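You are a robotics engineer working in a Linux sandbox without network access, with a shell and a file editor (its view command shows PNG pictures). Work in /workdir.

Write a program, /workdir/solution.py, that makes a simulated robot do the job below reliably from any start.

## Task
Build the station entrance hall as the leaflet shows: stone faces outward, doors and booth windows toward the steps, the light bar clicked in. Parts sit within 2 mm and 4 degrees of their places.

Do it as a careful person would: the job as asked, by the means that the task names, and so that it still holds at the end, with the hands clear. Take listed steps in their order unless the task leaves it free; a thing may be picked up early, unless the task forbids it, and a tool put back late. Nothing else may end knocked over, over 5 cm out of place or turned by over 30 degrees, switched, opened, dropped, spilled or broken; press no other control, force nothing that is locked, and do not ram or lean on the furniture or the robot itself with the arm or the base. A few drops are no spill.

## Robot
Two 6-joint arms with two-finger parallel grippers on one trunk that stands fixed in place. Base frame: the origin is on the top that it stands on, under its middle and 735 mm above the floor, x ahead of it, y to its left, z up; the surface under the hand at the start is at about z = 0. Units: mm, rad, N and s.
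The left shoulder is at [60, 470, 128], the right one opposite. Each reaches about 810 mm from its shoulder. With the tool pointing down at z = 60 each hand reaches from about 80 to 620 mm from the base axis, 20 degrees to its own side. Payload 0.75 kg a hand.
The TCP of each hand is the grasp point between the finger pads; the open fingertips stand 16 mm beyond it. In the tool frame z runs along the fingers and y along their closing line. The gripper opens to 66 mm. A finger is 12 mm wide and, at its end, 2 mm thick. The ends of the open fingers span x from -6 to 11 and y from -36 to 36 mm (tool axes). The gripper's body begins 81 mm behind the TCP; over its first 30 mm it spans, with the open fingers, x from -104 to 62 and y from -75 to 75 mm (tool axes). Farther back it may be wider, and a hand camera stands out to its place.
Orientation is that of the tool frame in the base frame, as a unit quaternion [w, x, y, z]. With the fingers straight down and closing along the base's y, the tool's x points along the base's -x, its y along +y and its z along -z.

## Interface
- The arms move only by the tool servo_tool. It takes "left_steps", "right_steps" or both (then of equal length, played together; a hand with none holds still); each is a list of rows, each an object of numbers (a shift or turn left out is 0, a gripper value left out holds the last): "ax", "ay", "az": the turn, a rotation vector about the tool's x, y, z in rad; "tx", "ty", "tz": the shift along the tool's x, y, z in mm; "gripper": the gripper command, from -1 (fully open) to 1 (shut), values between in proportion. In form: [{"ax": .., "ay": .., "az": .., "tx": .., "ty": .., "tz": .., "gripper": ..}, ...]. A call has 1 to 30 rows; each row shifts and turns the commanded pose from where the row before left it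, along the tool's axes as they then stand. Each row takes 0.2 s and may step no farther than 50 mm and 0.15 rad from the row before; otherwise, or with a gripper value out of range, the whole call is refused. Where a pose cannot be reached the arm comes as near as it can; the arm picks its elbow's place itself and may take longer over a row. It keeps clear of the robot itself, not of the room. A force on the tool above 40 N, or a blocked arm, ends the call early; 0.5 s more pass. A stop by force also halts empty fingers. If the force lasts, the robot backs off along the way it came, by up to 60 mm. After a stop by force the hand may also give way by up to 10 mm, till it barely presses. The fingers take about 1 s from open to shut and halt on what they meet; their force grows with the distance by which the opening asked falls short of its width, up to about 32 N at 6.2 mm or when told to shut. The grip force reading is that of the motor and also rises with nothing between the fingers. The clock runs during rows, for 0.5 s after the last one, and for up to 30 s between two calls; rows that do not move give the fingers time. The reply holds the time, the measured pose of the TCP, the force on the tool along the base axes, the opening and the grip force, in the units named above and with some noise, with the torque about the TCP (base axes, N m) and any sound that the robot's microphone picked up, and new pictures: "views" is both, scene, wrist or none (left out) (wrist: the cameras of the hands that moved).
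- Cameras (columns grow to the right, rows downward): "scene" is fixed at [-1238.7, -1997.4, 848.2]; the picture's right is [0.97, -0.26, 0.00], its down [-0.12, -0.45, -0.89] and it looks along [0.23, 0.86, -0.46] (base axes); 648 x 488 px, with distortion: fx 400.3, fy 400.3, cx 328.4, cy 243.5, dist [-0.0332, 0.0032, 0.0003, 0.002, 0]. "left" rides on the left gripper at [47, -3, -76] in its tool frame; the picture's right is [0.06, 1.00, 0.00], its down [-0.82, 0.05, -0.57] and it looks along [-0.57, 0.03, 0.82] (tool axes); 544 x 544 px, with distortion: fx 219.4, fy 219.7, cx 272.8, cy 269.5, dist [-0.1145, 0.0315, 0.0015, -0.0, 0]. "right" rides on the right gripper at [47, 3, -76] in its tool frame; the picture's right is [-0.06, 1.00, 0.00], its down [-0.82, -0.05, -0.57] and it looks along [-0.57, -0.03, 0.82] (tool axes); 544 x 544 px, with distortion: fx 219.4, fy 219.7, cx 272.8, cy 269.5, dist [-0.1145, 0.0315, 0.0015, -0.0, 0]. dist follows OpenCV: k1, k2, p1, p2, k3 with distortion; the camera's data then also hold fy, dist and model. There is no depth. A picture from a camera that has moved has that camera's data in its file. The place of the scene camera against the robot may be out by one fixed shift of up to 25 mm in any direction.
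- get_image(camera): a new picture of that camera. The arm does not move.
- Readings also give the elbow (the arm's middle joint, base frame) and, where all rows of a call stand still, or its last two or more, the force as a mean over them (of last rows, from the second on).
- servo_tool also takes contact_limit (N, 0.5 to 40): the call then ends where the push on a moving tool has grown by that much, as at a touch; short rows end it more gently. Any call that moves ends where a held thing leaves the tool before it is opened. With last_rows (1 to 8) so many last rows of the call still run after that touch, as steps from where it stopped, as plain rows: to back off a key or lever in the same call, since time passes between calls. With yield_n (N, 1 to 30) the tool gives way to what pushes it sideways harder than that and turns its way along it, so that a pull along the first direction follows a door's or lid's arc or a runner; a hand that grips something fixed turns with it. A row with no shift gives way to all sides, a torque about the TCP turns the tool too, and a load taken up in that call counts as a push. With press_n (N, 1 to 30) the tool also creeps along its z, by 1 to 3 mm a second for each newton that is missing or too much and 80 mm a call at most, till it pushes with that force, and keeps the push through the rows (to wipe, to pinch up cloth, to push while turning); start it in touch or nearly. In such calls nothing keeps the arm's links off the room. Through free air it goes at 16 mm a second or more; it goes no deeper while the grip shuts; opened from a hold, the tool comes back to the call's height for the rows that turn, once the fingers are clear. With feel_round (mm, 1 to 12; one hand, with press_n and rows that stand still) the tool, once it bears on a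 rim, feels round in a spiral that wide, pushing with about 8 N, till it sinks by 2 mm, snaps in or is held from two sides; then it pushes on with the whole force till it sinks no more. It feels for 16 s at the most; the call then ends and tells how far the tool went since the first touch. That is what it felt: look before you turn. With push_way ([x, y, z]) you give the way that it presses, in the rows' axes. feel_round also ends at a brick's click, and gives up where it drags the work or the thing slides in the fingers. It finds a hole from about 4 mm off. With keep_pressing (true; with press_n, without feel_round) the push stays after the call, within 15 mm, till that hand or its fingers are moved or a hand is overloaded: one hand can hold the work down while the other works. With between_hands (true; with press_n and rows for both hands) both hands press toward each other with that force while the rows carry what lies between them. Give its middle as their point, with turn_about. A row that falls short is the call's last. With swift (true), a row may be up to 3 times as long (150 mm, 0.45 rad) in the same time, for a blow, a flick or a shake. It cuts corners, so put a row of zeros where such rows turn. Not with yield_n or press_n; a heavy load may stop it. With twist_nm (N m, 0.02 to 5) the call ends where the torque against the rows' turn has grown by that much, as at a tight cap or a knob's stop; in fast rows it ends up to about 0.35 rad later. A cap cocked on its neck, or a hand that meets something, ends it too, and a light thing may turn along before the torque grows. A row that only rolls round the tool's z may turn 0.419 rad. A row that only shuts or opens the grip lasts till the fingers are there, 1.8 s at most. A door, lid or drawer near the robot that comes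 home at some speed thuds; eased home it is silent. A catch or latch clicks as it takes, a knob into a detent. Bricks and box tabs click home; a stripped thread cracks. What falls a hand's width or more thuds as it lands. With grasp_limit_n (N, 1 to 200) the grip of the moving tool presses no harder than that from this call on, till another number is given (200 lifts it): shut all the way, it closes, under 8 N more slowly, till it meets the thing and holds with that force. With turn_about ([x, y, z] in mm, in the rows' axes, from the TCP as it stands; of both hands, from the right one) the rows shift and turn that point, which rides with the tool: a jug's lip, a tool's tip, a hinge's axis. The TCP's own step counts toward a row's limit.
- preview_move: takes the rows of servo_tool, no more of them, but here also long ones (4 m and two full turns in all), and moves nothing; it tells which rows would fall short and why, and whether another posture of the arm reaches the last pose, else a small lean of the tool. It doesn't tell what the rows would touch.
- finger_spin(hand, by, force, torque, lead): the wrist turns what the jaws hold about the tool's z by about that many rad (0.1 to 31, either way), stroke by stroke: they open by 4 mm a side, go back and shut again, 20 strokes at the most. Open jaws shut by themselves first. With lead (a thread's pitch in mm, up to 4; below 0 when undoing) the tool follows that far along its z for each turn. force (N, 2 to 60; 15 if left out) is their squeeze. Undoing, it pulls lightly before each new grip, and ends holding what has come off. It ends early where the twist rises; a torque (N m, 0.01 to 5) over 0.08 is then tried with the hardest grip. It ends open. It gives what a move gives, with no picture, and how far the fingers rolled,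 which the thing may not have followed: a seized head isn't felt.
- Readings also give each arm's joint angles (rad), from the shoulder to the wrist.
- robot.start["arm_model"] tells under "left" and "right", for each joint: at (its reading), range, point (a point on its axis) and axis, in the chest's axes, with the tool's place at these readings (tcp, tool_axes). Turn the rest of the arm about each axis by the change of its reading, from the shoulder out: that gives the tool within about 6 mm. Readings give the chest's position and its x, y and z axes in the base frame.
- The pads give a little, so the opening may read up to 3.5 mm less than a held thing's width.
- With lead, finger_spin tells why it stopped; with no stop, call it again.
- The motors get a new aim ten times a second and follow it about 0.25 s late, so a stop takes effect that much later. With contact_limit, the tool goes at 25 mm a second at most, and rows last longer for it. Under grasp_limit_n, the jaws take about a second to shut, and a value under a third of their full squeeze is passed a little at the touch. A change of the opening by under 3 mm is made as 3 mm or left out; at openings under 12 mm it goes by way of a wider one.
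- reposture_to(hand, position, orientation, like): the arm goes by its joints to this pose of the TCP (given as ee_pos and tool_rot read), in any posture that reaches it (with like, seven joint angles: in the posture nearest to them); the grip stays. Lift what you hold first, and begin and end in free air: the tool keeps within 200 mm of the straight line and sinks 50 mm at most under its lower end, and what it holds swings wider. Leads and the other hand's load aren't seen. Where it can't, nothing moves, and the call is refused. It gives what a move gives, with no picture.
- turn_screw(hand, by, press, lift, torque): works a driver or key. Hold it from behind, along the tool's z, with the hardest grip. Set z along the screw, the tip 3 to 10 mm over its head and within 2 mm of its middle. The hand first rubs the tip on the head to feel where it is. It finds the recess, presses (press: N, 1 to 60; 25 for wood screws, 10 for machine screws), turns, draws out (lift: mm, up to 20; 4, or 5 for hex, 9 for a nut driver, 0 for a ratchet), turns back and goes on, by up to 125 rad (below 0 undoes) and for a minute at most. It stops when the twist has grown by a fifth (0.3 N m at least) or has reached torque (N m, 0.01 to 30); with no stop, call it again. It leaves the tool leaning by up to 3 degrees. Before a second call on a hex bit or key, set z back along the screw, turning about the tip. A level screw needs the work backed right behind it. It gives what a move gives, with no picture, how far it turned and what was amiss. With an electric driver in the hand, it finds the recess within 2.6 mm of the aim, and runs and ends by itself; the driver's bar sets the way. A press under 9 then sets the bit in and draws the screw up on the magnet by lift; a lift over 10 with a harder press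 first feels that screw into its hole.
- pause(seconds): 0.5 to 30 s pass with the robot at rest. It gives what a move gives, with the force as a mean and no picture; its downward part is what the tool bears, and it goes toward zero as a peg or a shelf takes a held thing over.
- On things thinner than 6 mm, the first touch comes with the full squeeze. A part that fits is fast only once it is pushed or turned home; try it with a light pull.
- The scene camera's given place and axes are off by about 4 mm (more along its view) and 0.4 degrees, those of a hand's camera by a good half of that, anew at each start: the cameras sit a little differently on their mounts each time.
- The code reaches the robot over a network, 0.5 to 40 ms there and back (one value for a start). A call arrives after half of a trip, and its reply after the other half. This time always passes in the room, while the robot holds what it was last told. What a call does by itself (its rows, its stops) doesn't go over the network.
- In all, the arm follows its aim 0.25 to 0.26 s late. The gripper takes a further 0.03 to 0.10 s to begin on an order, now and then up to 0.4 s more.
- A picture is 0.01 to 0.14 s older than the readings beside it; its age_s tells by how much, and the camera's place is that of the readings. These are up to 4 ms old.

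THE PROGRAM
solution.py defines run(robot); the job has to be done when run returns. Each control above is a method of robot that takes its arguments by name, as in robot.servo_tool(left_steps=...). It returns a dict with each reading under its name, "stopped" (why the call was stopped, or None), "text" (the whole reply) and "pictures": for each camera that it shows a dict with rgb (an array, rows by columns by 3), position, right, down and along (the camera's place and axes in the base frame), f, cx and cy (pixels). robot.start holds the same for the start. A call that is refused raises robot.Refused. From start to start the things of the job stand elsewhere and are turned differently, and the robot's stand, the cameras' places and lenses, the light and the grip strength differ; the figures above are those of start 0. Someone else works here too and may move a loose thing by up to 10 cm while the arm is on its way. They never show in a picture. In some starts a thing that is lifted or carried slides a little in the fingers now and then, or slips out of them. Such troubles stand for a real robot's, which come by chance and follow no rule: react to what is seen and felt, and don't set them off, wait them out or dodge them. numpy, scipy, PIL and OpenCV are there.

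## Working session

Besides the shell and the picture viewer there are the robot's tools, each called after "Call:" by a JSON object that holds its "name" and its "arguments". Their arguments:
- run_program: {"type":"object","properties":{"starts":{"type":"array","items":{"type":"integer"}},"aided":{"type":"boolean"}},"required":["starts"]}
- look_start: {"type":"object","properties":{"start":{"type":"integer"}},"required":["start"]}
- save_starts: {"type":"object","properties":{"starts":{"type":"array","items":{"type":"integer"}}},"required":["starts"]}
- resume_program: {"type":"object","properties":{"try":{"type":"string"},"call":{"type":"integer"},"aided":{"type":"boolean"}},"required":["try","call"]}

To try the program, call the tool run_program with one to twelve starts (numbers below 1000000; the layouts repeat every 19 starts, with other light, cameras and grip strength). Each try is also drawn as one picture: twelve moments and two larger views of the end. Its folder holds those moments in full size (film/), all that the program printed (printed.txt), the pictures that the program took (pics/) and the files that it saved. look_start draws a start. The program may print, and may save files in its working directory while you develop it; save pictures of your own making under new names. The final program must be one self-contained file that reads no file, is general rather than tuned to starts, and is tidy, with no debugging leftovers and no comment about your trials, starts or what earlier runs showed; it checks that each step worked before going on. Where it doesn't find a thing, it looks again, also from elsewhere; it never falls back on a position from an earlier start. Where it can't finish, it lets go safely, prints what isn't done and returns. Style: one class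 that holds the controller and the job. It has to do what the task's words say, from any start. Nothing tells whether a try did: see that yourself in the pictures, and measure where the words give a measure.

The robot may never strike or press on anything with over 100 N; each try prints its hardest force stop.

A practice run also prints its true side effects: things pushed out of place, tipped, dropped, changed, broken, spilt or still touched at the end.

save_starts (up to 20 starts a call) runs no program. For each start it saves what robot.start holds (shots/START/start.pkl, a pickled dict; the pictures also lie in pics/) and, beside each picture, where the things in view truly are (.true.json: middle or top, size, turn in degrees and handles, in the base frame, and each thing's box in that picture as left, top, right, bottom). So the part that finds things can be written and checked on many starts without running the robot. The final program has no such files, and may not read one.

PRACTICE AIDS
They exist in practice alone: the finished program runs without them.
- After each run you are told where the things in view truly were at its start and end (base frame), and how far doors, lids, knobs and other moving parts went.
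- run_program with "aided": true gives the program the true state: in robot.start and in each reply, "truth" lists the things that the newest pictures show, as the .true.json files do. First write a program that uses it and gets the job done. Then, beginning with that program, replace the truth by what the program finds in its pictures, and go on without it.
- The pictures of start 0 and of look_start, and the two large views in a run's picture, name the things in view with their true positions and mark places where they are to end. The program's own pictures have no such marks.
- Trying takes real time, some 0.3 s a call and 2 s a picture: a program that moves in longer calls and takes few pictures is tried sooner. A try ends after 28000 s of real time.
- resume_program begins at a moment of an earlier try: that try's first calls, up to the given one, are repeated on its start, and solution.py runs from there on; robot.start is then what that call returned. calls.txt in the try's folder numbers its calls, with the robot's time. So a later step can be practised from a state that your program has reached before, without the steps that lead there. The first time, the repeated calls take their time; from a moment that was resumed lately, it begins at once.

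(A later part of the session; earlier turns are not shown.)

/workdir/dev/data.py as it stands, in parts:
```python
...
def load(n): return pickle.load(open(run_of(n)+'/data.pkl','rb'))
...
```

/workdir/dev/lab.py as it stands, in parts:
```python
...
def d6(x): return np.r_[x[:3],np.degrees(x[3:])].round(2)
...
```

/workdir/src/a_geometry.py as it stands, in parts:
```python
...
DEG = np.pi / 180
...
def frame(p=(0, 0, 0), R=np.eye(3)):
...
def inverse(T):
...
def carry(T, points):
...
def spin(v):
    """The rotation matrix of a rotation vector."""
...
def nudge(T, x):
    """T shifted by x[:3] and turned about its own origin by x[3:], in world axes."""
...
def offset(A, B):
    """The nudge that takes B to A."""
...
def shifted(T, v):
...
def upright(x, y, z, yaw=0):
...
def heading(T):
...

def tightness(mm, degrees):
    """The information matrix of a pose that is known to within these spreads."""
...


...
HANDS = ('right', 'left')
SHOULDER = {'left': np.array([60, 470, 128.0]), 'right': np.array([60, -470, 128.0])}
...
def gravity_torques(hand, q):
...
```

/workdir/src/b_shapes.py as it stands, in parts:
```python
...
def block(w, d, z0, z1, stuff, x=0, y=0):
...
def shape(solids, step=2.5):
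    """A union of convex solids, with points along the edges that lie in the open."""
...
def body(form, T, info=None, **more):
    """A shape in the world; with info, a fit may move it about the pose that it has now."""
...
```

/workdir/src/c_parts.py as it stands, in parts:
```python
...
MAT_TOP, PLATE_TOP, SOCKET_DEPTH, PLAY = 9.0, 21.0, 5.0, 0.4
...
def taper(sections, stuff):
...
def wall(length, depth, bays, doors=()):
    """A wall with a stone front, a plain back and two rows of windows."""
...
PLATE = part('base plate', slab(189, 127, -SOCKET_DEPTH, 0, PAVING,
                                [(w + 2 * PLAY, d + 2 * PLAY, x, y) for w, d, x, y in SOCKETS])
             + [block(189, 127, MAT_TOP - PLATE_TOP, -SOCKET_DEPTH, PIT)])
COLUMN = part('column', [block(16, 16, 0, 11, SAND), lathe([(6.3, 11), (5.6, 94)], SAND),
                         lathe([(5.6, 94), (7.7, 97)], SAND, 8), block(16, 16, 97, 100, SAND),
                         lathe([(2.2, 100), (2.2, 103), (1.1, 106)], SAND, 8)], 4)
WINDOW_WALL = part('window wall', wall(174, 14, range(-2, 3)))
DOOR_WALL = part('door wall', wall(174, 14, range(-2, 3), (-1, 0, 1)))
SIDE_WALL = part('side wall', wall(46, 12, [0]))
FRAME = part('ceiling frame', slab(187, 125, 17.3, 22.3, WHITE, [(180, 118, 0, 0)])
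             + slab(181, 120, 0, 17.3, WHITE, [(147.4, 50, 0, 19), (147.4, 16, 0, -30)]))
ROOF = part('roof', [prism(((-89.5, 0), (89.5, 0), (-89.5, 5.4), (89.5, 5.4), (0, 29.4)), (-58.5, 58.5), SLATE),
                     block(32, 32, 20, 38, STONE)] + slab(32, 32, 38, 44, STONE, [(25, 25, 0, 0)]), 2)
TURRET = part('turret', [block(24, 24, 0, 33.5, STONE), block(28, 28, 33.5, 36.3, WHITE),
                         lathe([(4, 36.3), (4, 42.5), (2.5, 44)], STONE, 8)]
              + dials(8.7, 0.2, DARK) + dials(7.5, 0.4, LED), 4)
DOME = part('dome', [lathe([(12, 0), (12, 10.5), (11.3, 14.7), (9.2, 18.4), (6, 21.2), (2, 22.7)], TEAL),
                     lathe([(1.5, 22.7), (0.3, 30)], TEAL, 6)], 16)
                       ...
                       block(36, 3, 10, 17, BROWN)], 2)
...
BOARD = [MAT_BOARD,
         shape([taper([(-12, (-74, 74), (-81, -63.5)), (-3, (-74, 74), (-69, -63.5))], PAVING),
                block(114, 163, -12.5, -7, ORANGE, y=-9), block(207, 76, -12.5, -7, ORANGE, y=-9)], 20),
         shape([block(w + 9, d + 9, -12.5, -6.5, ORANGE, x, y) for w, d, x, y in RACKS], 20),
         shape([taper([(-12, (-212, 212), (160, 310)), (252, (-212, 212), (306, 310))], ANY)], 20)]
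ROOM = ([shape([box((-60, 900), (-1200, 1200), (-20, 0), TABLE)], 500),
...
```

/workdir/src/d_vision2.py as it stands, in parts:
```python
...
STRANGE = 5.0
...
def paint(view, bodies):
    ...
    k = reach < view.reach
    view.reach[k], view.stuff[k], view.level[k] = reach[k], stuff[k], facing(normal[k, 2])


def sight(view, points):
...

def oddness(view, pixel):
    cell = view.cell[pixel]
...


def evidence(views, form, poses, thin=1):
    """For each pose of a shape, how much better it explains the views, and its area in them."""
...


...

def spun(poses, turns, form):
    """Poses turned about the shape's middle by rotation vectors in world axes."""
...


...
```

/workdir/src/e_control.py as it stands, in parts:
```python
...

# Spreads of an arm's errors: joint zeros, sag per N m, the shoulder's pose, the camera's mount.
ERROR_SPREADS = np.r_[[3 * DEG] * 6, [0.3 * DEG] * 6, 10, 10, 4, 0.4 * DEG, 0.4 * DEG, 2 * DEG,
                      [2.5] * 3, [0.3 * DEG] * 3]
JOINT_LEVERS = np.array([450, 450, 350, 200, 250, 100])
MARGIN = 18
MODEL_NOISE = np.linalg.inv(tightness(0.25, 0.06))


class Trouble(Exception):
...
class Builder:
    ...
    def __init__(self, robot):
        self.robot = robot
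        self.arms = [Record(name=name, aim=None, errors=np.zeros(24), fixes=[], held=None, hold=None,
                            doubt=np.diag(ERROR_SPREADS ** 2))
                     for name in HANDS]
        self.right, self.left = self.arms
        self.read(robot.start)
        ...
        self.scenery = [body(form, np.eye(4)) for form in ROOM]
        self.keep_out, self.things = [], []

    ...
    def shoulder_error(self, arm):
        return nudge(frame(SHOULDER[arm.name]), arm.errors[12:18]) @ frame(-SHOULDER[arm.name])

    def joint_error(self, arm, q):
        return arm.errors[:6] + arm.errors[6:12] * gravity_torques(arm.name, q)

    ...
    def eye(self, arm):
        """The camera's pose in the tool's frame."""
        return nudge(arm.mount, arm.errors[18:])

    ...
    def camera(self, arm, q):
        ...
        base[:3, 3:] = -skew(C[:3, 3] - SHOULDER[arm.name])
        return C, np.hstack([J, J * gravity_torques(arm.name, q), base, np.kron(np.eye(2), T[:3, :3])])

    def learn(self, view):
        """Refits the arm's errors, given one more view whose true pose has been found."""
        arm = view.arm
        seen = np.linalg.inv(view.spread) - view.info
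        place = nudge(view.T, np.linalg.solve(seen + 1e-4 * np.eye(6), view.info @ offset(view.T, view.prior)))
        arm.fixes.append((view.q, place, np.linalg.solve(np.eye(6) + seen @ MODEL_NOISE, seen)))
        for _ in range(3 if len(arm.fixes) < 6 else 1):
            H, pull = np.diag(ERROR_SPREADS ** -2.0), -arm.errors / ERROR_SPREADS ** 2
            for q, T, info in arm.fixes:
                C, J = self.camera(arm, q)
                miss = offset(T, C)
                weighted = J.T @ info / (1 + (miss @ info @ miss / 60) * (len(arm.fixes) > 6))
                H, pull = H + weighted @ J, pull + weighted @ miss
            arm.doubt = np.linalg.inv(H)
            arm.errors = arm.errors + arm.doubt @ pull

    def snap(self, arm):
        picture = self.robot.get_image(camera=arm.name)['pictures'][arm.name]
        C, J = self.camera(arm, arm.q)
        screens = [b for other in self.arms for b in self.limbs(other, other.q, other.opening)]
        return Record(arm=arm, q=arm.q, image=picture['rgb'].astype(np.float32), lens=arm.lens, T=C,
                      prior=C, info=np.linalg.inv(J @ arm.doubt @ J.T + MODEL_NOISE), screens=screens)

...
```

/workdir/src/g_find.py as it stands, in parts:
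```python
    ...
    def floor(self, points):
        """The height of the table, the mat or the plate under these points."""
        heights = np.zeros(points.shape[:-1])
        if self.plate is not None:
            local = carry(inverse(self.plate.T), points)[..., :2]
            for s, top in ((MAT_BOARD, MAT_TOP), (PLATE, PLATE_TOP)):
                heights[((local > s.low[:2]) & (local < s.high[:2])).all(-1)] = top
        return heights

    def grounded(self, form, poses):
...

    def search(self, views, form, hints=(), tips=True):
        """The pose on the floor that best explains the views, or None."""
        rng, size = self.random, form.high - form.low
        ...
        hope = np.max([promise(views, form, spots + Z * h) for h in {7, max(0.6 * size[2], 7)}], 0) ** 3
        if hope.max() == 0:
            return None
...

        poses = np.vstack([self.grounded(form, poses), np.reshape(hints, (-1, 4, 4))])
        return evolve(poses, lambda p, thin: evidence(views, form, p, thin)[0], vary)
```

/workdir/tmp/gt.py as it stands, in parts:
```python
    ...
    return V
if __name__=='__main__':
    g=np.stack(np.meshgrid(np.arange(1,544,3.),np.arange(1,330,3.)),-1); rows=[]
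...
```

View /workdir/tmp/m.png

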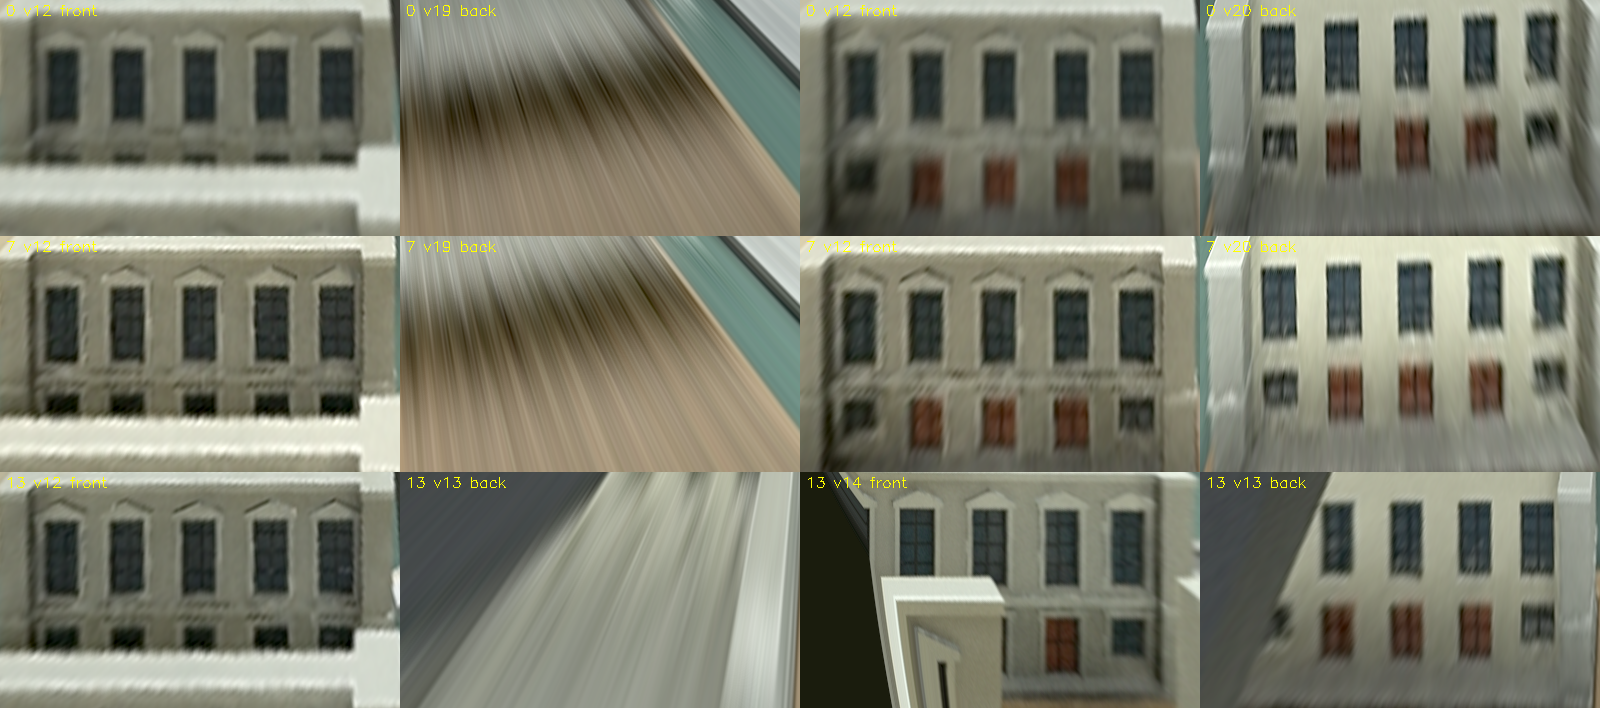

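```bash
cd /workdir
python3 - <<'E'
import re
p='src/c_parts.py'; s=open(p).read()
a=s.index("         shape([taper([(-12, (-74, 74)"); b=s.index("         shape([taper([(-12, (-212, 212)")
s=s[:a]+'''         shape([taper([(-12, (-72, 72), (-81, -63.5)), (-2, (-72, 72), (-66, -63.5))], PAVING)]
               + [block(114, 8, -12.5, -8, ORANGE, y=y) for y in (-86, 68)]
               + [block(8, 73, -12.5, -8, ORANGE, x, -9) for x in (-99, 99)], 20),
         shape([block(w + 10, d + 10, -12.5, -8, ORANGE, x, y) for w, d, x, y in RACKS], 20),
'''+s[b:]
open(p,'w').write(s)

p='src/e_control.py'; s=open(p).read()
a=s.index("# Spreads of an arm"); b=s.index("JOINT_LEVERS")
s=s[:a]+'''# Spreads of an arm's errors: joint zeros, sag per N m, the shoulder's pose, the camera's mount.
ARM_SPREADS = np.r_[[3 * DEG] * 6, [0.3 * DEG] * 6, 3, 3, 4, [0.4 * DEG] * 3, [2.5] * 3, [0.3 * DEG] * 3]
# The first sight of the plate fixes the world's frame, so both shoulders may be off together.
COMMON_ERROR = np.zeros((3, 48))
COMMON_ERROR[0, [12, 36]] = COMMON_ERROR[1, [13, 37]] = 40
COMMON_ERROR[2, [17, 41, 36]] = np.array([1, 1, -2 * SHOULDER['left'][1]]) * 5 * DEG
ERROR_PRIOR = np.diag(np.tile(ARM_SPREADS, 2) ** 2) + COMMON_ERROR.T @ COMMON_ERROR
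'''+s[b:]
a=s.index("        self.arms = [Record("); b=s.index("        self.right, self.left")
s=s[:a]+'''        self.random = np.random.default_rng(1)
        self.errors, self.doubt, self.fixes = np.zeros(48), ERROR_PRIOR, []
        self.arms = [Record(name=name, slot=slice(24 * i, 24 * i + 24), aim=None, held=None, hold=None)
                     for i, name in enumerate(HANDS)]
'''+s[b:]
s=s.replace("        self.keep_out, self.things = [], []","        self.plate, self.keep_out, self.things = None, [], []")
s=s.replace("arm.errors[12:18])","self.errors[arm.slot][12:18])").replace("arm.errors[:6] + arm.errors[6:12] *","self.errors[arm.slot][:6] + self.errors[arm.slot][6:12] *").replace("arm.errors[18:])","self.errors[arm.slot][18:])")
s=s.replace("        return C, np.hstack([J, J * gravity_torques(arm.name, q), base, np.kron(np.eye(2), T[:3, :3])])",
"""        rates = np.zeros((6, len(self.errors)))
        rates[:, arm.slot] = np.hstack([J, J * gravity_torques(arm.name, q), base, np.kron(np.eye(2), T[:3, :3])])
        return C, rates""")
a=s.index("    def learn("); b=s.index("    def snap(")
s=s[:a]+'''    def learn(self, view):
        """Refits the arms' errors, given one more view whose true pose has been found."""
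        seen = np.linalg.inv(view.spread) - view.info
        place = nudge(view.T, np.linalg.solve(seen + 1e-4 * np.eye(6), view.info @ offset(view.T, view.prior)))
        self.fixes.append((view.arm, view.q, place, np.linalg.solve(np.eye(6) + seen @ MODEL_NOISE, seen)))
        early = sum(arm is view.arm for arm, *_ in self.fixes) < 6
        for _ in range(3 if early else 1):
            H = np.linalg.inv(ERROR_PRIOR)
            pull = -H @ self.errors
            for arm, q, T, info in self.fixes:
                C, J = self.camera(arm, q)
                miss = offset(T, C)
                weighted = J.T @ info / (1 if early else 1 + miss @ info @ miss / 60)
                H, pull = H + weighted @ J, pull + weighted @ miss
            self.doubt = np.linalg.inv(H)
            self.errors = self.errors + self.doubt @ pull
        for fixture in self.scenery[:len(ROOM)]:
            fixture.T = self.shoulder_error(self.right)

'''+s[b:]
s=s.replace("J @ arm.doubt @ J.T","J @ self.doubt @ J.T")
open(p,'w').write(s)

p='src/d_vision2.py'; s=open(p).read()
s=s.replace('''    view.reach[k], view.stuff[k], view.level[k] = reach[k], stuff[k], facing(normal[k, 2])
''','''    view.reach[k], view.stuff[k], view.level[k] = reach[k], stuff[k], facing(normal[k, 2])
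    view.odd = None
''')
a=s.index("def oddness(view"); b=s.index("def evidence(")
s=s[:a]+'''def oddness(view):
    """How odd each pixel is for the known bodies at it or next to it, lit or in shadow."""
    if view.odd is None:
        view.odd, width = STRANGE, view.image.shape[1] // 2
        for step in (0, -1, 1, -width, width):
            cell = np.clip(view.cell + step, 0, len(view.stuff) - 1)
            lit, shaded = (ODDNESS[view.stuff[cell], level, view.bins] for level in (view.level[cell], 0))
            view.odd = np.minimum(view.odd, np.minimum(lit, shaded + 0.5) + 0.5 * bool(step))
    return view.odd


'''+s[b:]
s=s.replace("oddness(view, pixel)","oddness(view)[pixel]")
s=s.replace('''def spun(''','''def relief(views, wall):
    """Above 0 where the light pediments over the windows show on the wall's front, not on its back."""
    bays = np.arange(-2, 3) * 30.6
    bays, total = bays[np.abs(bays) < wall.shape.high[0]], 0
    for view, side in product(views, (-1, 1)):
        M = inverse(view.T) @ wall.T
        P = carry(M, [[(x + dx, 3.2 * side, 87.5) for dx in (-3, 3, -15.3, 15.3)] for x in bays])
        _, seen, distance = sight(view, P)
        light = np.log(pick(view.image, project(view.lens, P)).mean(2) + 4)
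        weight = seen.all(1) * np.maximum(-side * P[:, 0] @ M[:3, 1] / distance[:, 0] - 0.3, 0)
        total -= side * weight @ np.clip(light @ (0.5, 0.5, -0.5, -0.5) - 0.06, -0.06, 0.06)
    return total


def spun(''')
open(p,'w').write(s)

p='src/g_find.py'; s=open(p).read()
s=s.replace('''        heights = np.zeros(points.shape[:-1])
        if self.plate is not None:
            local = carry(inverse(self.plate.T), points)[..., :2]
            for s, top in ((MAT_BOARD, MAT_TOP), (PLATE, PLATE_TOP)):
                heights[((local > s.low[:2]) & (local < s.high[:2])).all(-1)] = top
        return heights
''','''        if self.plate is None:
            return np.full(points.shape[:-1], MAT_TOP)
        heights, local = np.zeros(points.shape[:-1]), carry(inverse(self.plate.T), points)[..., :2]
        for s, top in ((MAT_BOARD, MAT_TOP), (PLATE, PLATE_TOP)):
            heights[((local > s.low[:2]) & (local < s.high[:2])).all(-1)] = top
        return heights
''')
s=s.replace("def search(self, views, form, hints=(), tips=True):","def search(self, views, form, tips, wrong):")
s=s.replace('"""The pose on the floor that best explains the views, or None."""','"""The pose on the floor, away from the wrong places, that best explains the views, or None."""')
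s=s.replace('''        poses = np.vstack([self.grounded(form, poses), np.reshape(hints, (-1, 4, 4))])
        return evolve(poses, lambda p, thin: evidence(views, form, p, thin)[0], vary)
''','''        def rate(poses, thin):
            middles = poses[:, :3, :3] @ form.middle + poses[:, :3, 3]
            return evidence(views, form, poses, thin)[0] - 1e6 * (nearness(middles, wrong) < 20)

        return evolve(self.grounded(form, poses), rate, vary)

    def register(self, view):
        """Finds where a view was truly taken from, by what is known to be in it, and learns from it."""
        spread = np.linalg.inv(view.info)
        doubt = np.sqrt(np.trace(spread[3:, 3:]) + np.trace(spread[:3, :3]) / 300 ** 2)
        if doubt > 1.2 * DEG:
            def vary(parents, scale):
                slips = self.random.multivariate_normal(np.zeros(6), spread, len(parents))
                return np.array([view.T @ inverse(nudge(view.T, x * scale * 0.4)) for x in slips]) @ parents

            digest(view, self.scenery[:len(ROOM) + 1])
            view.reach[view.stuff != HIDDEN] = np.inf
            seeming = evolve(vary(np.tile(self.plate.T, (2500, 1, 1)), 2.5),
                             lambda poses, thin: evidence([view], PLATE, poses, thin)[0], vary)
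            view.T = self.plate.T @ inverse(seeming) @ view.T
        fit([view], [self.plate] + self.things, self.scenery, FAR if doubt > 0.4 * DEG else NEAR)
        if view.share > 0.55 and view.count > 150:
            self.learn(view)
            return True
        view.T = view.prior
        return False

    def refine(self, views, thing, info, stages=NEAR):
        """Fits a loose thing's pose to views, and rates how well it explains them."""
        thing.prior, thing.info = thing.T, info
        fit([Record(**dict(vars(view), info=None)) for view in views], [thing], self.scenery + self.things, stages)
        thing.info = None
        if thing.T[2, 2] > np.cos(3 * DEG):
            level = frame(thing.T[:3, 3], spin(Z * heading(thing.T)))
            thing.T = shifted(level, (thing.T[:3, :3] - level[:3, :3]) @ thing.shape.middle)

    def locate(self, views, form):
        """One more part of this shape in the digested views, or None."""
        foot = (form.high - form.low)[0], form.high[2]
        racks = [self.plate.T @ upright(x, y, MAT_TOP - PLATE_TOP) for w, _, x, y in RACKS
                 if abs(w - foot[0]) < 1 and foot[1] > 90] if self.plate else []
        wrong = [carry(thing.T, thing.shape.middle) for thing in self.things if thing.shape is form]
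        racks = [T for T in racks if nearness(carry(T, form.middle), wrong) > 20]
        for attempt in range(-bool(racks), 3):
            if attempt < 0:
                T = racks[evidence(views, form, np.array(racks))[0].argmax()]
            else:
                T = self.search(views, form, attempt > 0 or max(form.high) < 60, wrong)
                if T is None:
                    return None
            thing = body(form, T, done=False)
            self.refine(views, thing, tightness((4, 4, 1), (1, 1, 6)) if T[2, 2] > 0.999 else tightness((4, 4, 1), 6))
            gain, area = (a[0] for a in evidence(views, form, thing.T[None]))
            self.note(form, attempt, thing, gain, area)
            if thing.share > 0.5 and gain > max(0.8 * area, 100):
                if form.name.endswith('wall') and relief(views, thing) < 0:
                    thing.T = thing.T @ upright(0, 0, 0, np.pi)
                return thing
            if attempt >= 0:
                wrong.append(carry(T, form.middle))
        return None
''')
s=s.replace("        if hope.max() == 0:","        hope *= nearness(spots, wrong) > 25\n        if hope.max() == 0:")
open(p,'w').write(s)
p='src/a_geometry.py'; s=open(p).read()
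s=s.replace('''def tightness(''','''def nearness(points, places):
    """Each point's distance from the nearest of the places, as seen from above."""
    gaps = np.asarray(points)[..., None, :2] - np.reshape(places, (-1, 3))[:, :2]
    return np.linalg.norm(gaps, axis=-1).min(-1, initial=np.inf)


def tightness(''')
open(p,'w').write(s)
E
cat > tmp/det.py <<'E'
"""offline replay of a survey: plate detection, calibration, detection"""
import sys; sys.path[:0]=['dev','tmp']
from gt import *
ORDER=[ROOF,FRAME,DOOR_WALL,WINDOW_WALL,SIDE_WALL,SIDE_WALL]+[COLUMN]*6+[BAR,TURRET,BOOTH,BENCH,BENCH,DOME]
def judge(n,form,T):
    c=carry(T,form.middle); C=[t for t in TR[n] if SH.get(t['name']) is form]
    tilt=np.degrees(np.arccos(np.clip(T[2,2],-1,1)))
    if not C: return 'no truth %s yaw %.0f tilt %.0f'%(c.round(),heading(T)/DEG,tilt),False
    t=min(C,key=lambda t:np.linalg.norm(t['centre']-c)); m=360/form.turns if form is not DOME else 1e-3; dy=(heading(T)/DEG-t['yaw']+m/2)%m-m/2
    bad=np.linalg.norm(c-t['centre'])>4 or (abs(dy)>6 and t['tilt']<40) or abs(tilt-t['tilt'])>8
    return 'd %s yaw %.1f tilt %.0f/%d'%((c-t['centre']).round(1),dy,tilt,t['tilt']),bad
class Fake(Builder):
    def __init__(s,n):
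        s.n=n; s.d=load(n); s.start=pickle.load(open(f'shots/{n}/start.pkl','rb')); Builder.__init__(s,s); s.true=scenery(n)[-1].T; s.rows_=[]
    def get_image(s,camera): return dict(pictures={camera:s.p})
    def view(s,i):
        s.p=s.d['pics'][i]; arm=s.right if s.p['hand']=='right' else s.left; arm.q=s.p['q']; v=s.snap(arm); v.n=i
        W=s.plate.T@inverse(s.true) if s.plate else np.eye(4); k=HANDS.index(arm.name)
        v.screens=hand_bodies(s.tool(arm),66)+hand_bodies(W@s.p['tools'][1-k],66); return v
    def note(s,form,attempt,thing,gain,area):
        t,bad=judge(s.n,form,s.true@inverse(s.plate.T)@thing.T) if s.plate else (str(d6(offset(thing.T,s.true))),False)
        ok=thing.share>.5 and gain>max(.8*area,100)
        print('%d %-13s try %d gain %6.0f area %6.0f q %5.2f share %.2f n %4d'%(s.n,form.name,attempt,gain,area,gain/(area+1),thing.share,thing.count),t,'BAD'*bool(bad),'ok'*bool(ok),flush=True)
    def first(s):
        v=s.view(0); digest(v,s.scenery); T=s.search([v],PLATE,False,[])
        s.plate=body(PLATE,T); s.scenery+=[body(f,T) for f in BOARD]+[s.plate]
        print(s.n,'plate',d6(offset(T,s.true)),s.reg(v)); return v
    def reg(s,v):
        ok=s.register(v); e=d6(offset(s.true@inverse(s.plate.T)@v.T,s.d['pics'][v.n]['Tfit']))
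        return '%d:%s%.2f(%.0f)'%(v.n,'' if ok else 'NO',v.share,np.linalg.norm(e[:3]))
if __name__=='__main__':
  for n in map(int,sys.argv[1:]):
    b=Fake(n); t0=time.time(); V=[b.first()]; out=[]
    for i in range(1,14): V.append(b.view(i)); out.append(b.reg(V[-1]))
    print(n,' '.join(out),'%.0fs'%(time.time()-t0)); missing=list(ORDER)
    for rnd in range(2):
        for v in V: digest(v,b.scenery+b.things)
        for form in list(missing):
            th=b.locate(V,form)
            if th:
                b.things.append(th); missing=[f for i,f in enumerate(missing) if i!=[g is form for g in missing].index(True)]
                if 'wall' in form.name: print(n,'   relief %.3f'%relief(V,th),judge(n,form,b.true@inverse(b.plate.T)@th.T)[1]*'FLIPPED')
                for v in V: paint(v,[th])
        if rnd==0:
            out=[]
            for i in range(14,21): V.append(b.view(i)); out.append(b.reg(V[-1]))
            print(n,'left',' '.join(out),'%.0fs'%(time.time()-t0))
    print(n,'missing',[f.name for f in missing],'%.0fs'%(time.time()-t0))
E
OMP_NUM_THREADS=1 python3 tmp/det.py 3 > tmp/d3.txt 2>&1 & OMP_NUM_THREADS=1 python3 tmp/det.py 8 > tmp/d8.txt 2>&1; wait; cat tmp/d3.txt tmp/d8.txt
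```

```text
3 plate [ 7.25 -0.78  0.    0.    0.    2.43] 0:NO0.90(10)
3 1:0.86(0) 2:0.88(1) 3:0.89(0) 4:0.88(0) 5:0.89(0) 6:0.85(1) 7:0.88(0) 8:0.82(4) 9:NO0.58(3) 10:0.79(2) 11:0.86(1) 12:0.85(2) 13:0.88(1) 3s
3 roof          try 0 gain 145394 area  43003 q  3.38 share 0.78 n 1834 d [ 0.8 -1.3 -0.3] yaw 0.4 tilt 0/0  ok
3 ceiling frame try 0 gain  94542 area  23775 q  3.98 share 0.73 n 4356 d [-0.5 -2.4 -1.5] yaw -0.6 tilt 0/0  ok
3 door wall     try -1 gain  71499 area  28649 q  2.50 share 0.40 n 7938 d [54.5 -0.1  0.4] yaw 0.5 tilt 0/0 BAD 
3 door wall     try 0 gain  71950 area  28706 q  2.51 share 0.41 n 7942 d [54.6  0.3  0.2] yaw 0.6 tilt 0/0 BAD 
3 door wall     try 1 gain  68612 area  25562 q  2.68 share 0.40 n 7781 d [-0.1  1.2 -0.9] yaw 0.8 tilt 0/0  
3 door wall     try 2 gain  45583 area  23147 q  1.97 share 0.37 n 7912 d [54.2 29.4  0.5] yaw 0.4 tilt 3/0 BAD 
3 window wall   try -1 gain  73272 area  28654 q  2.56 share 0.41 n 7747 d [-0.5 -0.1  0.4] yaw 0.5 tilt 0/0  
3 window wall   try 0 gain  73554 area  28722 q  2.56 share 0.41 n 7755 d [-0.4  0.2  0.2] yaw 0.6 tilt 0/0  
3 window wall   try 1 gain  64639 area  25667 q  2.52 share 0.34 n 4717 d [-55.3   1.1  -1.6] yaw 179.8 tilt 179/0 BAD 
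3 window wall   try 2 gain  50827 area  24995 q  2.03 share 0.38 n 7716 d [-0.9 28.5  0.2] yaw -0.1 tilt 0/0 BAD 
3 side wall     try -1 gain  26114 area   8776 q  2.98 share 0.43 n 2523 d [-0.8  0.6 -0.6] yaw 0.6 tilt 0/0  
3 side wall     try 0 gain  36580 area  11906 q  3.07 share 0.27 n 3349 d [ 53.1 -13.2   0.5] yaw 0.1 tilt 0/0 BAD 
3 side wall     try 1 gain  33334 area  11805 q  2.82 share 0.36 n 2173 d [107.4 -11.7   0.6] yaw 174.9 tilt 177/0 BAD 
3 side wall     try 2 gain  29980 area  10728 q  2.79 share 0.33 n 2137 d [109.8  22.4  -1.6] yaw -179.7 tilt 177/0 BAD 
3 side wall     try -1 gain  26114 area   8776 q  2.98 share 0.43 n 2523 d [-0.8  0.6 -0.6] yaw 0.6 tilt 0/0  
3 side wall     try 0 gain  36997 area  11910 q  3.11 share 0.27 n 3347 d [ 52.9 -12.6   0.6] yaw -0.4 tilt 0/0 BAD 
3 side wall     try 1 gain  32930 area  11824 q  2.78 share 0.37 n 2210 d [106.9 -12.    1.1] yaw 174.3 tilt 177/0 BAD 
3 side wall     try 2 gain  29875 area  10632 q  2.81 share 0.33 n 2129 d [110.   22.3  -1.4] yaw -179.8 tilt 178/0 BAD 
3 column        try -1 gain   9081 area   3586 q  2.53 share 0.48 n  927 d [-0.7  0.8 -0.4] yaw 1.6 tilt 0/0  
3 column        try 0 gain   9181 area   3589 q  2.56 share 0.48 n  923 d [-0.8  0.8 -0.3] yaw 4.3 tilt 0/0  
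3 column        try 1 gain   8233 area   5643 q  1.46 share 0.28 n 1363 d [116.1  19.7   0.5] yaw -4.4 tilt 0/0 BAD 
3 column        try 2 gain   8411 area   3531 q  2.38 share 0.48 n  921 d [-0.8  1.1 -0.4] yaw 1.2 tilt 0/0  
3 column        try -1 gain   9081 area   3586 q  2.53 share 0.48 n  927 d [-0.7  0.8 -0.4] yaw 1.6 tilt 0/0  
3 column        try 0 gain   9169 area   3589 q  2.55 share 0.47 n  927 d [-0.8  0.8 -0.3] yaw 4.4 tilt 0/0  
3 column        try 1 gain   8309 area   5648 q  1.47 share 0.26 n 1370 d [115.9  19.7   0.6] yaw -4.0 tilt 0/0 BAD 
3 column        try 2 gain   8439 area   3529 q  2.39 share 0.48 n  921 d [-0.8  1.1 -0.4] yaw 1.5 tilt 0/0  
3 column        try -1 gain   9081 area   3586 q  2.53 share 0.48 n  927 d [-0.7  0.8 -0.4] yaw 1.6 tilt 0/0  
3 column        try 0 gain   9181 area   3589 q  2.56 share 0.47 n  924 d [-0.8  0.8 -0.3] yaw 4.4 tilt 0/0  
3 column        try 1 gain   8726 area   5714 q  1.53 share 0.16 n 1393 d [114.2 -18.    0.5] yaw 32.2 tilt 0/0 BAD 
3 column        try 2 gain   8432 area   3529 q  2.39 share 0.48 n  921 d [-0.8  1.1 -0.4] yaw 1.5 tilt 0/0  
3 column        try -1 gain   9081 area   3586 q  2.53 share 0.48 n  927 d [-0.7  0.8 -0.4] yaw 1.6 tilt 0/0  
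3 column        try 0 gain   9139 area   3590 q  2.55 share 0.47 n  910 d [-0.7  0.8 -0.3] yaw 4.4 tilt 0/0  
3 column        try 1 gain   8340 area   5649 q  1.48 share 0.26 n 1367 d [115.8  19.7   0.6] yaw -3.7 tilt 0/0 BAD 
3 column        try 2 gain   8414 area   3532 q  2.38 share 0.48 n  921 d [-0.8  1.1 -0.4] yaw 1.1 tilt 0/0  
3 column        try -1 gain   9081 area   3586 q  2.53 share 0.48 n  927 d [-0.7  0.8 -0.4] yaw 1.6 tilt 0/0  
3 column        try 0 gain   9180 area   3591 q  2.56 share 0.47 n  917 d [-0.7  0.8 -0.2] yaw 4.0 tilt 0/0  
3 column        try 1 gain   8306 area   5647 q  1.47 share 0.27 n 1367 d [115.9  19.7   0.6] yaw -4.1 tilt 0/0 BAD 
3 column        try 2 gain   8406 area   3529 q  2.38 share 0.48 n  919 d [-0.8  1.1 -0.4] yaw 1.5 tilt 0/0  
3 column        try -1 gain   9081 area   3586 q  2.53 share 0.48 n  927 d [-0.7  0.8 -0.4] yaw 1.6 tilt 0/0  
3 column        try 0 gain   9138 area   3590 q  2.55 share 0.47 n  911 d [-0.7  0.8 -0.3] yaw 4.5 tilt 0/0  
3 column        try 1 gain   8094 area   5637 q  1.44 share 0.28 n 1361 d [116.2  19.7   0.6] yaw -4.1 tilt 0/0 BAD 
3 column        try 2 gain   8427 area   3529 q  2.39 share 0.48 n  919 d [-0.8  1.1 -0.4] yaw 1.4 tilt 0/0  
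3 light bar     try 0 gain  28843 area   7394 q  3.90 share 0.79 n 1571 d [ 1.4 -0.2  0.4] yaw -0.1 tilt 14/0 BAD ok
3 turret        try 0 gain  14918 area   6919 q  2.16 share 0.16 n 1787 d [202.4 121.8  18.7] yaw 9.3 tilt 166/87 BAD 
3 turret        try 1 gain  14801 area   6908 q  2.14 share 0.16 n 1812 d [201.1 137.7  21.1] yaw 14.8 tilt 160/87 BAD 
3 turret        try 2 gain  12318 area   5477 q  2.25 share 0.12 n 1537 d [264.9 143.7  14.9] yaw -3.6 tilt 156/87 BAD 
3 booth         try 0 gain  15497 area   5342 q  2.90 share 0.73 n  935 d [-0.7  0.3 -0.4] yaw 0.1 tilt 0/0  ok
3 bench         try 0 gain   6798 area   2444 q  2.78 share 0.41 n 1079 d [-0.6 -0.7  0.5] yaw 0.3 tilt 0/0  
3 bench         try 1 gain   5574 area   3100 q  1.80 share 0.24 n  722 d [201.6  31.5  20.7] yaw -27.5 tilt 121/0 BAD 
3 bench         try 2 gain   5385 area   3590 q  1.50 share 0.15 n  921 d [193.6  54.7  20.5] yaw -20.6 tilt 130/0 BAD 
3 bench         try 0 gain   6804 area   2444 q  2.78 share 0.41 n 1079 d [-0.6 -0.7  0.5] yaw 0.3 tilt 0/0  
3 bench         try 1 gain   4461 area   2890 q  1.54 share 0.22 n  786 d [201.4  30.8  17.5] yaw -27.1 tilt 110/0 BAD 
3 bench         try 2 gain   5172 area   2931 q  1.76 share 0.11 n  762 d [199.7  53.   20.8] yaw 2.7 tilt 101/0 BAD 
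3 dome          try 0 gain   3584 area   1040 q  3.44 share 0.25 n  137 d [ 6.1 -0.1  8.4] yaw -0.0 tilt 18/105 BAD 
3 dome          try 1 gain   1143 area    313 q  3.64 share 0.07 n  114 d [ 185.3 -385.5    3.7] yaw 0.0 tilt 161/105 BAD 
3 dome          try 2 gain   1043 area    306 q  3.40 share 0.10 n  111 d [ 168.6 -396.2    5.8] yaw -0.0 tilt 177/105 BAD 
3 left 14:0.83(4) 15:0.83(3) 16:0.76(1) 17:0.80(3) 18:0.82(3) 19:0.62(5) 20:0.79(10) 40s
3 door wall     try -1 gain 135078 area  52740 q  2.56 share 0.42 n 11987 d [-0.4  1.8 -0.4] yaw 0.3 tilt 0/0  
3 door wall     try 0 gain 134028 area  52735 q  2.54 share 0.42 n 11940 d [-0.4  2.  -0.3] yaw 0.3 tilt 0/0  
3 door wall     try 1 gain 123338 area  48697 q  2.53 share 0.40 n 11146 d [55.2  1.5 -1.1] yaw 0.2 tilt 0/0 BAD 
3 door wall     try 2 gain  81168 area  57097 q  1.42 share 0.30 n 13118 d [ -0.5 -27.8  -0. ] yaw -0.1 tilt 0/0 BAD 
3 window wall   try -1 gain 134064 area  52723 q  2.54 share 0.42 n 11824 d [-55.4   1.8  -0.4] yaw 0.3 tilt 0/0 BAD 
3 window wall   try 0 gain 134346 area  52696 q  2.55 share 0.42 n 11790 d [-55.4   2.   -0.4] yaw 0.3 tilt 0/0 BAD 
3 window wall   try 1 gain 127063 area  48860 q  2.60 share 0.40 n 10905 d [-0.   1.3 -0.6] yaw 0.3 tilt 0/0  
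3 window wall   try 2 gain  81652 area  46153 q  1.77 share 0.33 n 10694 d [-55.4  31.7  -1.2] yaw 1.2 tilt 0/0 BAD 
3 side wall     try -1 gain  54529 area  19684 q  2.77 share 0.46 n 4273 d [-0.8  1.3 -0.2] yaw -0.3 tilt 0/0  
3 side wall     try 0 gain  62336 area  22906 q  2.72 share 0.31 n 5474 d [ 53.2 -12.7   0.3] yaw -3.6 tilt 0/0 BAD 
3 side wall     try 1 gain  51176 area  19173 q  2.67 share 0.33 n 3265 d [54.6 20.4 -3. ] yaw 179.7 tilt 179/0 BAD 
3 side wall     try 2 gain  49645 area  19260 q  2.58 share 0.39 n 4437 d [107.1 -11.9   0.9] yaw -7.1 tilt 0/0 BAD 
3 side wall     try -1 gain  54529 area  19684 q  2.77 share 0.46 n 4273 d [-0.8  1.3 -0.2] yaw -0.3 tilt 0/0  
3 side wall     try 0 gain  58250 area  22874 q  2.55 share 0.33 n 5552 d [ 52.7 -12.1   0.7] yaw -6.2 tilt 0/0 BAD 
3 side wall     try 1 gain  53853 area  19567 q  2.75 share 0.38 n 4740 d [54.5 20.3 -0.8] yaw -1.0 tilt 0/0 BAD 
3 side wall     try 2 gain  52652 area  19106 q  2.76 share 0.34 n 3232 d [108.2  21.5  -0. ] yaw 179.2 tilt 178/0 BAD 
3 column        try -1 gain  17662 area   6799 q  2.60 share 0.56 n 1590 d [-0.7  0.8  0.2] yaw 0.2 tilt 0/0  ok
3 column        try -1 gain  15196 area   6746 q  2.25 share 0.53 n 1399 d [-0.6  0.9  0.2] yaw 0.6 tilt 0/0  ok
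3 column        try -1 gain  11397 area   4434 q  2.57 share 0.49 n 1145 d [-0.8  1.6 -0.2] yaw 0.8 tilt 0/0  
3 column        try 0 gain  11770 area  10562 q  1.11 share 0.20 n 2376 d [112.7 -15.7   1. ] yaw 35.3 tilt 0/0 BAD 
3 column        try 1 gain  11527 area   4860 q  2.37 share 0.55 n 1135 d [-0.8  1.3 -0.2] yaw -0.5 tilt 0/0  ok
3 column        try -1 gain  10949 area   4283 q  2.56 share 0.51 n 1063 d [-0.8  1.6 -0.2] yaw 1.0 tilt 0/0  ok
3 column        try -1 gain   8596 area   3959 q  2.17 share 0.47 n 1022 d [-0.8  1.8  0.3] yaw -4.4 tilt 0/0  
3 column        try 0 gain  11395 area  10305 q  1.11 share 0.26 n 2331 d [114.8 -19.3   0.3] yaw -0.2 tilt 0/0 BAD 
3 column        try 1 gain  13785 area  10029 q  1.37 share 0.19 n 2429 d [114.1   7.9   1.5] yaw -35.1 tilt 22/0 BAD 
3 column        try 2 gain   9908 area   7872 q  1.26 share 0.24 n 1686 d [ 60.2 -14.6  -0.5] yaw -5.7 tilt 3/0 BAD 
3 column        try -1 gain   8596 area   3959 q  2.17 share 0.47 n 1022 d [-0.8  1.8  0.3] yaw -4.4 tilt 0/0  
3 column        try 0 gain  11274 area  10305 q  1.09 share 0.27 n 2365 d [115.  -19.3   0.3] yaw -0.1 tilt 0/0 BAD 
3 column        try 1 gain  14712 area   9814 q  1.50 share 0.21 n 2439 d [115.    4.5  -0.1] yaw -22.0 tilt 28/0 BAD 
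3 column        try 2 gain   9800 area   7923 q  1.24 share 0.23 n 1691 d [ 60.2 -15.3  -0.2] yaw -6.3 tilt 3/0 BAD 
3 turret        try 0 gain  24450 area  11952 q  2.05 share 0.17 n 2726 d [202.7 121.9  20.1] yaw -3.2 tilt 166/87 BAD 
3 turret        try 1 gain  22845 area  11170 q  2.05 share 0.16 n 2512 d [200.2 140.   20.9] yaw 13.1 tilt 171/87 BAD 
3 turret        try 2 gain  16625 area   9382 q  1.77 share 0.14 n 2307 d [259.  142.3  18.3] yaw 2.9 tilt 166/87 BAD 
3 bench         try 0 gain   8228 area   3104 q  2.65 share 0.45 n 1848 d [-0.8 -0.9  0.2] yaw 0.2 tilt 0/0  
3 bench         try 1 gain   5125 area   4580 q  1.12 share 0.18 n 1345 d [201.8  32.5  16.9] yaw -29.4 tilt 112/0 BAD 
3 bench         try 2 gain   6831 area   5373 q  1.27 share 0.15 n 1374 d [195.8  54.7  18.5] yaw -28.5 tilt 131/0 BAD 
3 bench         try 0 gain   8224 area   3103 q  2.65 share 0.45 n 1856 d [-0.8 -0.9  0.1] yaw 0.2 tilt 0/0  
3 bench         try 1 gain   6431 area   5444 q  1.18 share 0.15 n 1500 d [194.5  36.2  16.2] yaw -22.7 tilt 131/0 BAD 
3 bench         try 2 gain   4687 area   4368 q  1.07 share 0.10 n 1210 d [203.2  58.2  20. ] yaw -21.1 tilt 110/0 BAD 
3 dome          try 0 gain   3904 area   1145 q  3.41 share 0.40 n  301 d [ 2.4 -0.6  5.3] yaw 0.0 tilt 15/105 BAD 
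3 dome          try 1 gain   1030 area    300 q  3.42 share 0.21 n  181 d [ 188.1 -401.8   12.6] yaw -0.0 tilt 23/105 BAD 
3 dome          try 2 gain   1026 area    306 q  3.34 share 0.22 n  198 d [ 171.1 -396.6    6.9] yaw -0.0 tilt 174/105 BAD 
3 missing ['door wall', 'window wall', 'side wall', 'side wall', 'column', 'column', 'turret', 'bench', 'bench', 'dome'] 89s
8 plate [ 1.3  18.73  0.    0.    0.   -1.01] 0:0.88(13)
8 1:0.87(3) 2:0.89(1) 3:0.90(0) 4:0.90(0) 5:0.89(0) 6:0.86(0) 7:0.89(0) 8:0.83(3) 9:NO0.58(3) 10:0.82(2) 11:0.87(2) 12:0.87(2) 13:0.89(1) 2s
8 roof          try 0 gain 128864 area  37866 q  3.40 share 0.81 n 1682 d [ 0.7 -1.8 -1.3] yaw -0.4 tilt 0/0  ok
8 ceiling frame try 0 gain 126416 area  28789 q  4.39 share 0.82 n 4216 d [-0.5 -1.3 -0.9] yaw 0.0 tilt 0/0  ok
8 door wall     try -1 gain  72356 area  27859 q  2.60 share 0.45 n 6738 d [55.   0.6 -0.2] yaw 0.5 tilt 0/0 BAD 
8 door wall     try 0 gain  72205 area  27844 q  2.59 share 0.45 n 6724 d [55.1  0.7 -0.3] yaw 0.5 tilt 0/0 BAD 
8 door wall     try 1 gain  68707 area  25386 q  2.71 share 0.43 n 7255 d [-0.   1.5 -0.4] yaw 0.6 tilt 0/0  
8 door wall     try 2 gain  47966 area  37409 q  1.28 share 0.25 n 5158 d [36.8 -5.2  3.1] yaw -167.2 tilt 172/0 BAD 
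8 window wall   try -1 gain  73795 area  27862 q  2.65 share 0.46 n 6571 d [ 0.   0.6 -0.2] yaw 0.5 tilt 0/0  
8 window wall   try 0 gain  73713 area  27816 q  2.65 share 0.47 n 6567 d [ 0.1  0.8 -0.3] yaw 0.5 tilt 0/0  
8 window wall   try 1 gain  67235 area  25750 q  2.61 share 0.32 n 4437 d [-56.    0.1  -0.9] yaw -178.4 tilt 180/0 BAD 
8 window wall   try 2 gain  52435 area  35444 q  1.48 share 0.25 n 4913 d [-16.2  -3.3   1.2] yaw -169.7 tilt 174/0 BAD 
8 side wall     try -1 gain  26306 area   9016 q  2.92 share 0.48 n 2506 d [-0.7  0.6  0.1] yaw 0.5 tilt 0/0  
8 side wall     try 0 gain  34053 area  11573 q  2.94 share 0.29 n 3299 d [ 52.7 -12.8   0.5] yaw -6.1 tilt 0/0 BAD 
8 side wall     try 1 gain  33305 area  11281 q  2.95 share 0.40 n 2811 d [105.6 -13.4   1.5] yaw -5.5 tilt 0/0 BAD 
8 side wall     try 2 gain  29654 area  10102 q  2.94 share 0.38 n 2679 d [108.2  21.    1.1] yaw 0.5 tilt 5/0 BAD 
8 side wall     try -1 gain  26306 area   9016 q  2.92 share 0.48 n 2506 d [-0.7  0.6  0.1] yaw 0.5 tilt 0/0  
8 side wall     try 0 gain  34996 area  11231 q  3.12 share 0.41 n 2746 d [108.6 -11.    0.8] yaw -5.1 tilt 0/0 BAD 
8 side wall     try 1 gain  32410 area  12287 q  2.64 share 0.34 n 2358 d [ 51.2 -12.8  -0.6] yaw -4.2 tilt 175/0 BAD 
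8 side wall     try 2 gain  30823 area  10280 q  3.00 share 0.39 n 2778 d [109.9  21.   -1.1] yaw -0.1 tilt 0/0 BAD 
8 column        try -1 gain   9317 area   3530 q  2.64 share 0.53 n  864 d [-0.3  0.8 -0.1] yaw 2.5 tilt 0/0  ok
8 column        try -1 gain   7819 area   3355 q  2.33 share 0.58 n  831 d [-0.7  1.3 -0.1] yaw 1.4 tilt 0/0  ok
8 column        try -1 gain   7360 area   2908 q  2.53 share 0.56 n  757 d [-0.8  1.4  0.3] yaw 3.9 tilt 0/0  ok
8 column        try -1 gain   6601 area   2861 q  2.31 share 0.56 n  738 d [-0.4  1.4 -0.1] yaw -0.2 tilt 0/0  ok
8 column        try -1 gain   4562 area   2301 q  1.98 share 0.54 n  678 d [-0.6  1.4  0.5] yaw -2.3 tilt 0/0  ok
8 column        try -1 gain   1713 area   1473 q  1.16 share 0.61 n  480 d [-0.6  1.7 -0.2] yaw 0.7 tilt 0/0  ok
8 light bar     try 0 gain   8781 area   3646 q  2.41 share 0.55 n 1039 d [ 1.7  2.  -1. ] yaw -0.2 tilt 0/0  ok
8 turret        try 0 gain  15650 area   6915 q  2.26 share 0.23 n 1689 d [185.7 -39.   21.6] yaw -10.4 tilt 168/87 BAD 
8 turret        try 1 gain  12873 area   5481 q  2.35 share 0.14 n 1405 d [246.7 -22.9  17.1] yaw -2.0 tilt 166/87 BAD 
8 turret        try 2 gain  12281 area   5279 q  2.33 share 0.18 n 1414 d [244.6  -4.1  19.1] yaw -5.2 tilt 169/87 BAD 
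8 booth         try 0 gain   6051 area   5348 q  1.13 share 0.29 n 1180 d [243.4 102.2  18.2] yaw -153.0 tilt 17/0 BAD 
8 booth         try 1 gain   6030 area   4866 q  1.24 share 0.21 n 1108 d [243.1 125.1  19.3] yaw -141.7 tilt 14/0 BAD 
8 booth         try 2 gain   5849 area   3489 q  1.68 share 0.21 n  800 d [241.5 151.   13.1] yaw -155.4 tilt 46/0 BAD 
8 bench         try 0 gain   5745 area   3115 q  1.84 share 0.24 n  760 d [190.  134.2  21.8] yaw -32.0 tilt 123/96 BAD 
8 bench         try 1 gain   4991 area   2957 q  1.69 share 0.15 n  785 d [188.  156.7  22.9] yaw -10.3 tilt 101/96 BAD 
8 bench         try 2 gain   4125 area   2373 q  1.74 share 0.21 n  583 d [185.8 202.3  19.1] yaw -47.1 tilt 104/96 BAD 
8 bench         try 0 gain   6172 area   3421 q  1.80 share 0.21 n  861 d [185.8 136.1  18.4] yaw -34.8 tilt 133/96 BAD 
8 bench         try 1 gain   4674 area   2997 q  1.56 share 0.18 n  754 d [184.1 167.3  20.7] yaw -48.7 tilt 103/96 BAD 
8 bench         try 2 gain   4148 area   2624 q  1.58 share 0.13 n  732 d [183.2 191.2  21.6] yaw -31.8 tilt 125/96 BAD 
8 dome          try 0 gain   4042 area   1516 q  2.66 share 0.52 n  177 d [ 0.7 -1.1 -1.8] yaw 0.0 tilt 0/0  ok
8 left 14:0.80(4) 15:0.80(3) 16:0.78(1) 17:0.78(4) 18:0.76(3) 19:0.65(5) 20:0.71(8) 32s
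8 door wall     try -1 gain 132889 area  51148 q  2.60 share 0.44 n 11605 d [-0.1  1.7 -0.3] yaw 0.2 tilt 0/0  
8 door wall     try 0 gain 132008 area  51189 q  2.58 share 0.44 n 11604 d [-0.1  1.9 -0.3] yaw 0.3 tilt 0/0  
8 door wall     try 1 gain 116694 area  46262 q  2.52 share 0.45 n 9668 d [55.3  1.3 -0.8] yaw -0.0 tilt 0/0 BAD 
8 door wall     try 2 gain  81743 area  56517 q  1.45 share 0.32 n 12844 d [ -0.  -27.3  -0.2] yaw -0.1 tilt 0/0 BAD 
8 window wall   try -1 gain 131704 area  51162 q  2.57 share 0.44 n 11434 d [-55.1   1.7  -0.4] yaw 0.2 tilt 0/0 BAD 
8 window wall   try 0 gain 131406 area  51117 q  2.57 share 0.44 n 11424 d [-55.1   1.8  -0.4] yaw 0.2 tilt 0/0 BAD 
8 window wall   try 1 gain 104345 area  46002 q  2.27 share 0.40 n 9792 d [-0.8  1.1 -1.5] yaw -0.0 tilt 0/0  
8 window wall   try 2 gain  82730 area  44314 q  1.87 share 0.36 n 9814 d [-55.2  32.2  -0.7] yaw 0.5 tilt 0/0 BAD 
8 side wall     try -1 gain  52634 area  18948 q  2.78 share 0.47 n 4141 d [-0.6  1.3 -0.2] yaw -0.2 tilt 0/0  
8 side wall     try 0 gain  60648 area  22740 q  2.67 share 0.32 n 5355 d [ 53.2 -12.6   0.1] yaw -5.8 tilt 0/0 BAD 
8 side wall     try 1 gain  51774 area  19180 q  2.70 share 0.38 n 4740 d [54.7 20.1 -0.7] yaw -1.1 tilt 0/0 BAD 
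8 side wall     try 2 gain  52549 area  18885 q  2.78 share 0.46 n 4169 d [-0.7  1.5 -0.4] yaw 0.3 tilt 0/0  
8 side wall     try -1 gain  52634 area  18948 q  2.78 share 0.47 n 4141 d [-0.6  1.3 -0.2] yaw -0.2 tilt 0/0  
8 side wall     try 0 gain  61377 area  22688 q  2.71 share 0.32 n 5339 d [ 53.2 -12.5   0.1] yaw -5.3 tilt 0/0 BAD 
8 side wall     try 1 gain  49991 area  20222 q  2.47 share 0.39 n 3224 d [107.4 -11.7   1.8] yaw 174.4 tilt 177/0 BAD 
8 side wall     try 2 gain  52339 area  19205 q  2.73 share 0.38 n 4765 d [54.8 20.3 -0.8] yaw -0.8 tilt 0/0 BAD 
8 turret        try 0 gain  23373 area  12016 q  1.95 share 0.19 n 2600 d [186.7 -41.9  19.8] yaw -13.0 tilt 169/87 BAD 
8 turret        try 1 gain  21554 area  10241 q  2.10 share 0.21 n 2301 d [185.3 -21.3  20.7] yaw -10.8 tilt 179/87 BAD 
8 turret        try 2 gain  18511 area   8834 q  2.10 share 0.21 n 2153 d [185.1  -3.3  21.5] yaw -11.4 tilt 174/87 BAD 
8 booth         try 0 gain   7554 area   9258 q  0.82 share 0.23 n 1844 d [245.3 113.8  15. ] yaw -161.5 tilt 20/0 BAD 
8 booth         try 1 gain   5797 area   7658 q  0.76 share 0.20 n 1568 d [245.3 135.2  14.1] yaw -160.9 tilt 26/0 BAD 
8 booth         try 2 gain   4242 area   4602 q  0.92 share 0.20 n 1042 d [296.8 220.7   7.6] yaw -155.1 tilt 0/0 BAD 
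8 bench         try 0 gain   4932 area   4689 q  1.05 share 0.15 n 1248 d [189.6 134.6  18.6] yaw -24.4 tilt 112/96 BAD 
8 bench         try 1 gain   5590 area   4311 q  1.30 share 0.10 n 1236 d [190.  157.7  21.7] yaw -24.4 tilt 104/96 BAD 
8 bench         try 2 gain   4560 area   3544 q  1.29 share 0.17 n 1008 d [187.5 199.9  19.6] yaw -11.0 tilt 125/96 BAD 
8 bench         try 0 gain   4706 area   4694 q  1.00 share 0.16 n 1363 d [189.3 133.1  19.3] yaw -24.6 tilt 111/96 BAD 
8 bench         try 1 gain   4897 area   4310 q  1.14 share 0.14 n 1269 d [188.6 156.6  21.8] yaw -4.6 tilt 99/96 BAD 
8 bench         try 2 gain   4371 area   3787 q  1.15 share 0.18 n 1081 d [186.2 202.5  19.1] yaw -33.9 tilt 124/96 BAD 
8 missing ['door wall', 'window wall', 'side wall', 'side wall', 'turret', 'booth', 'bench', 'bench'] 74s
```

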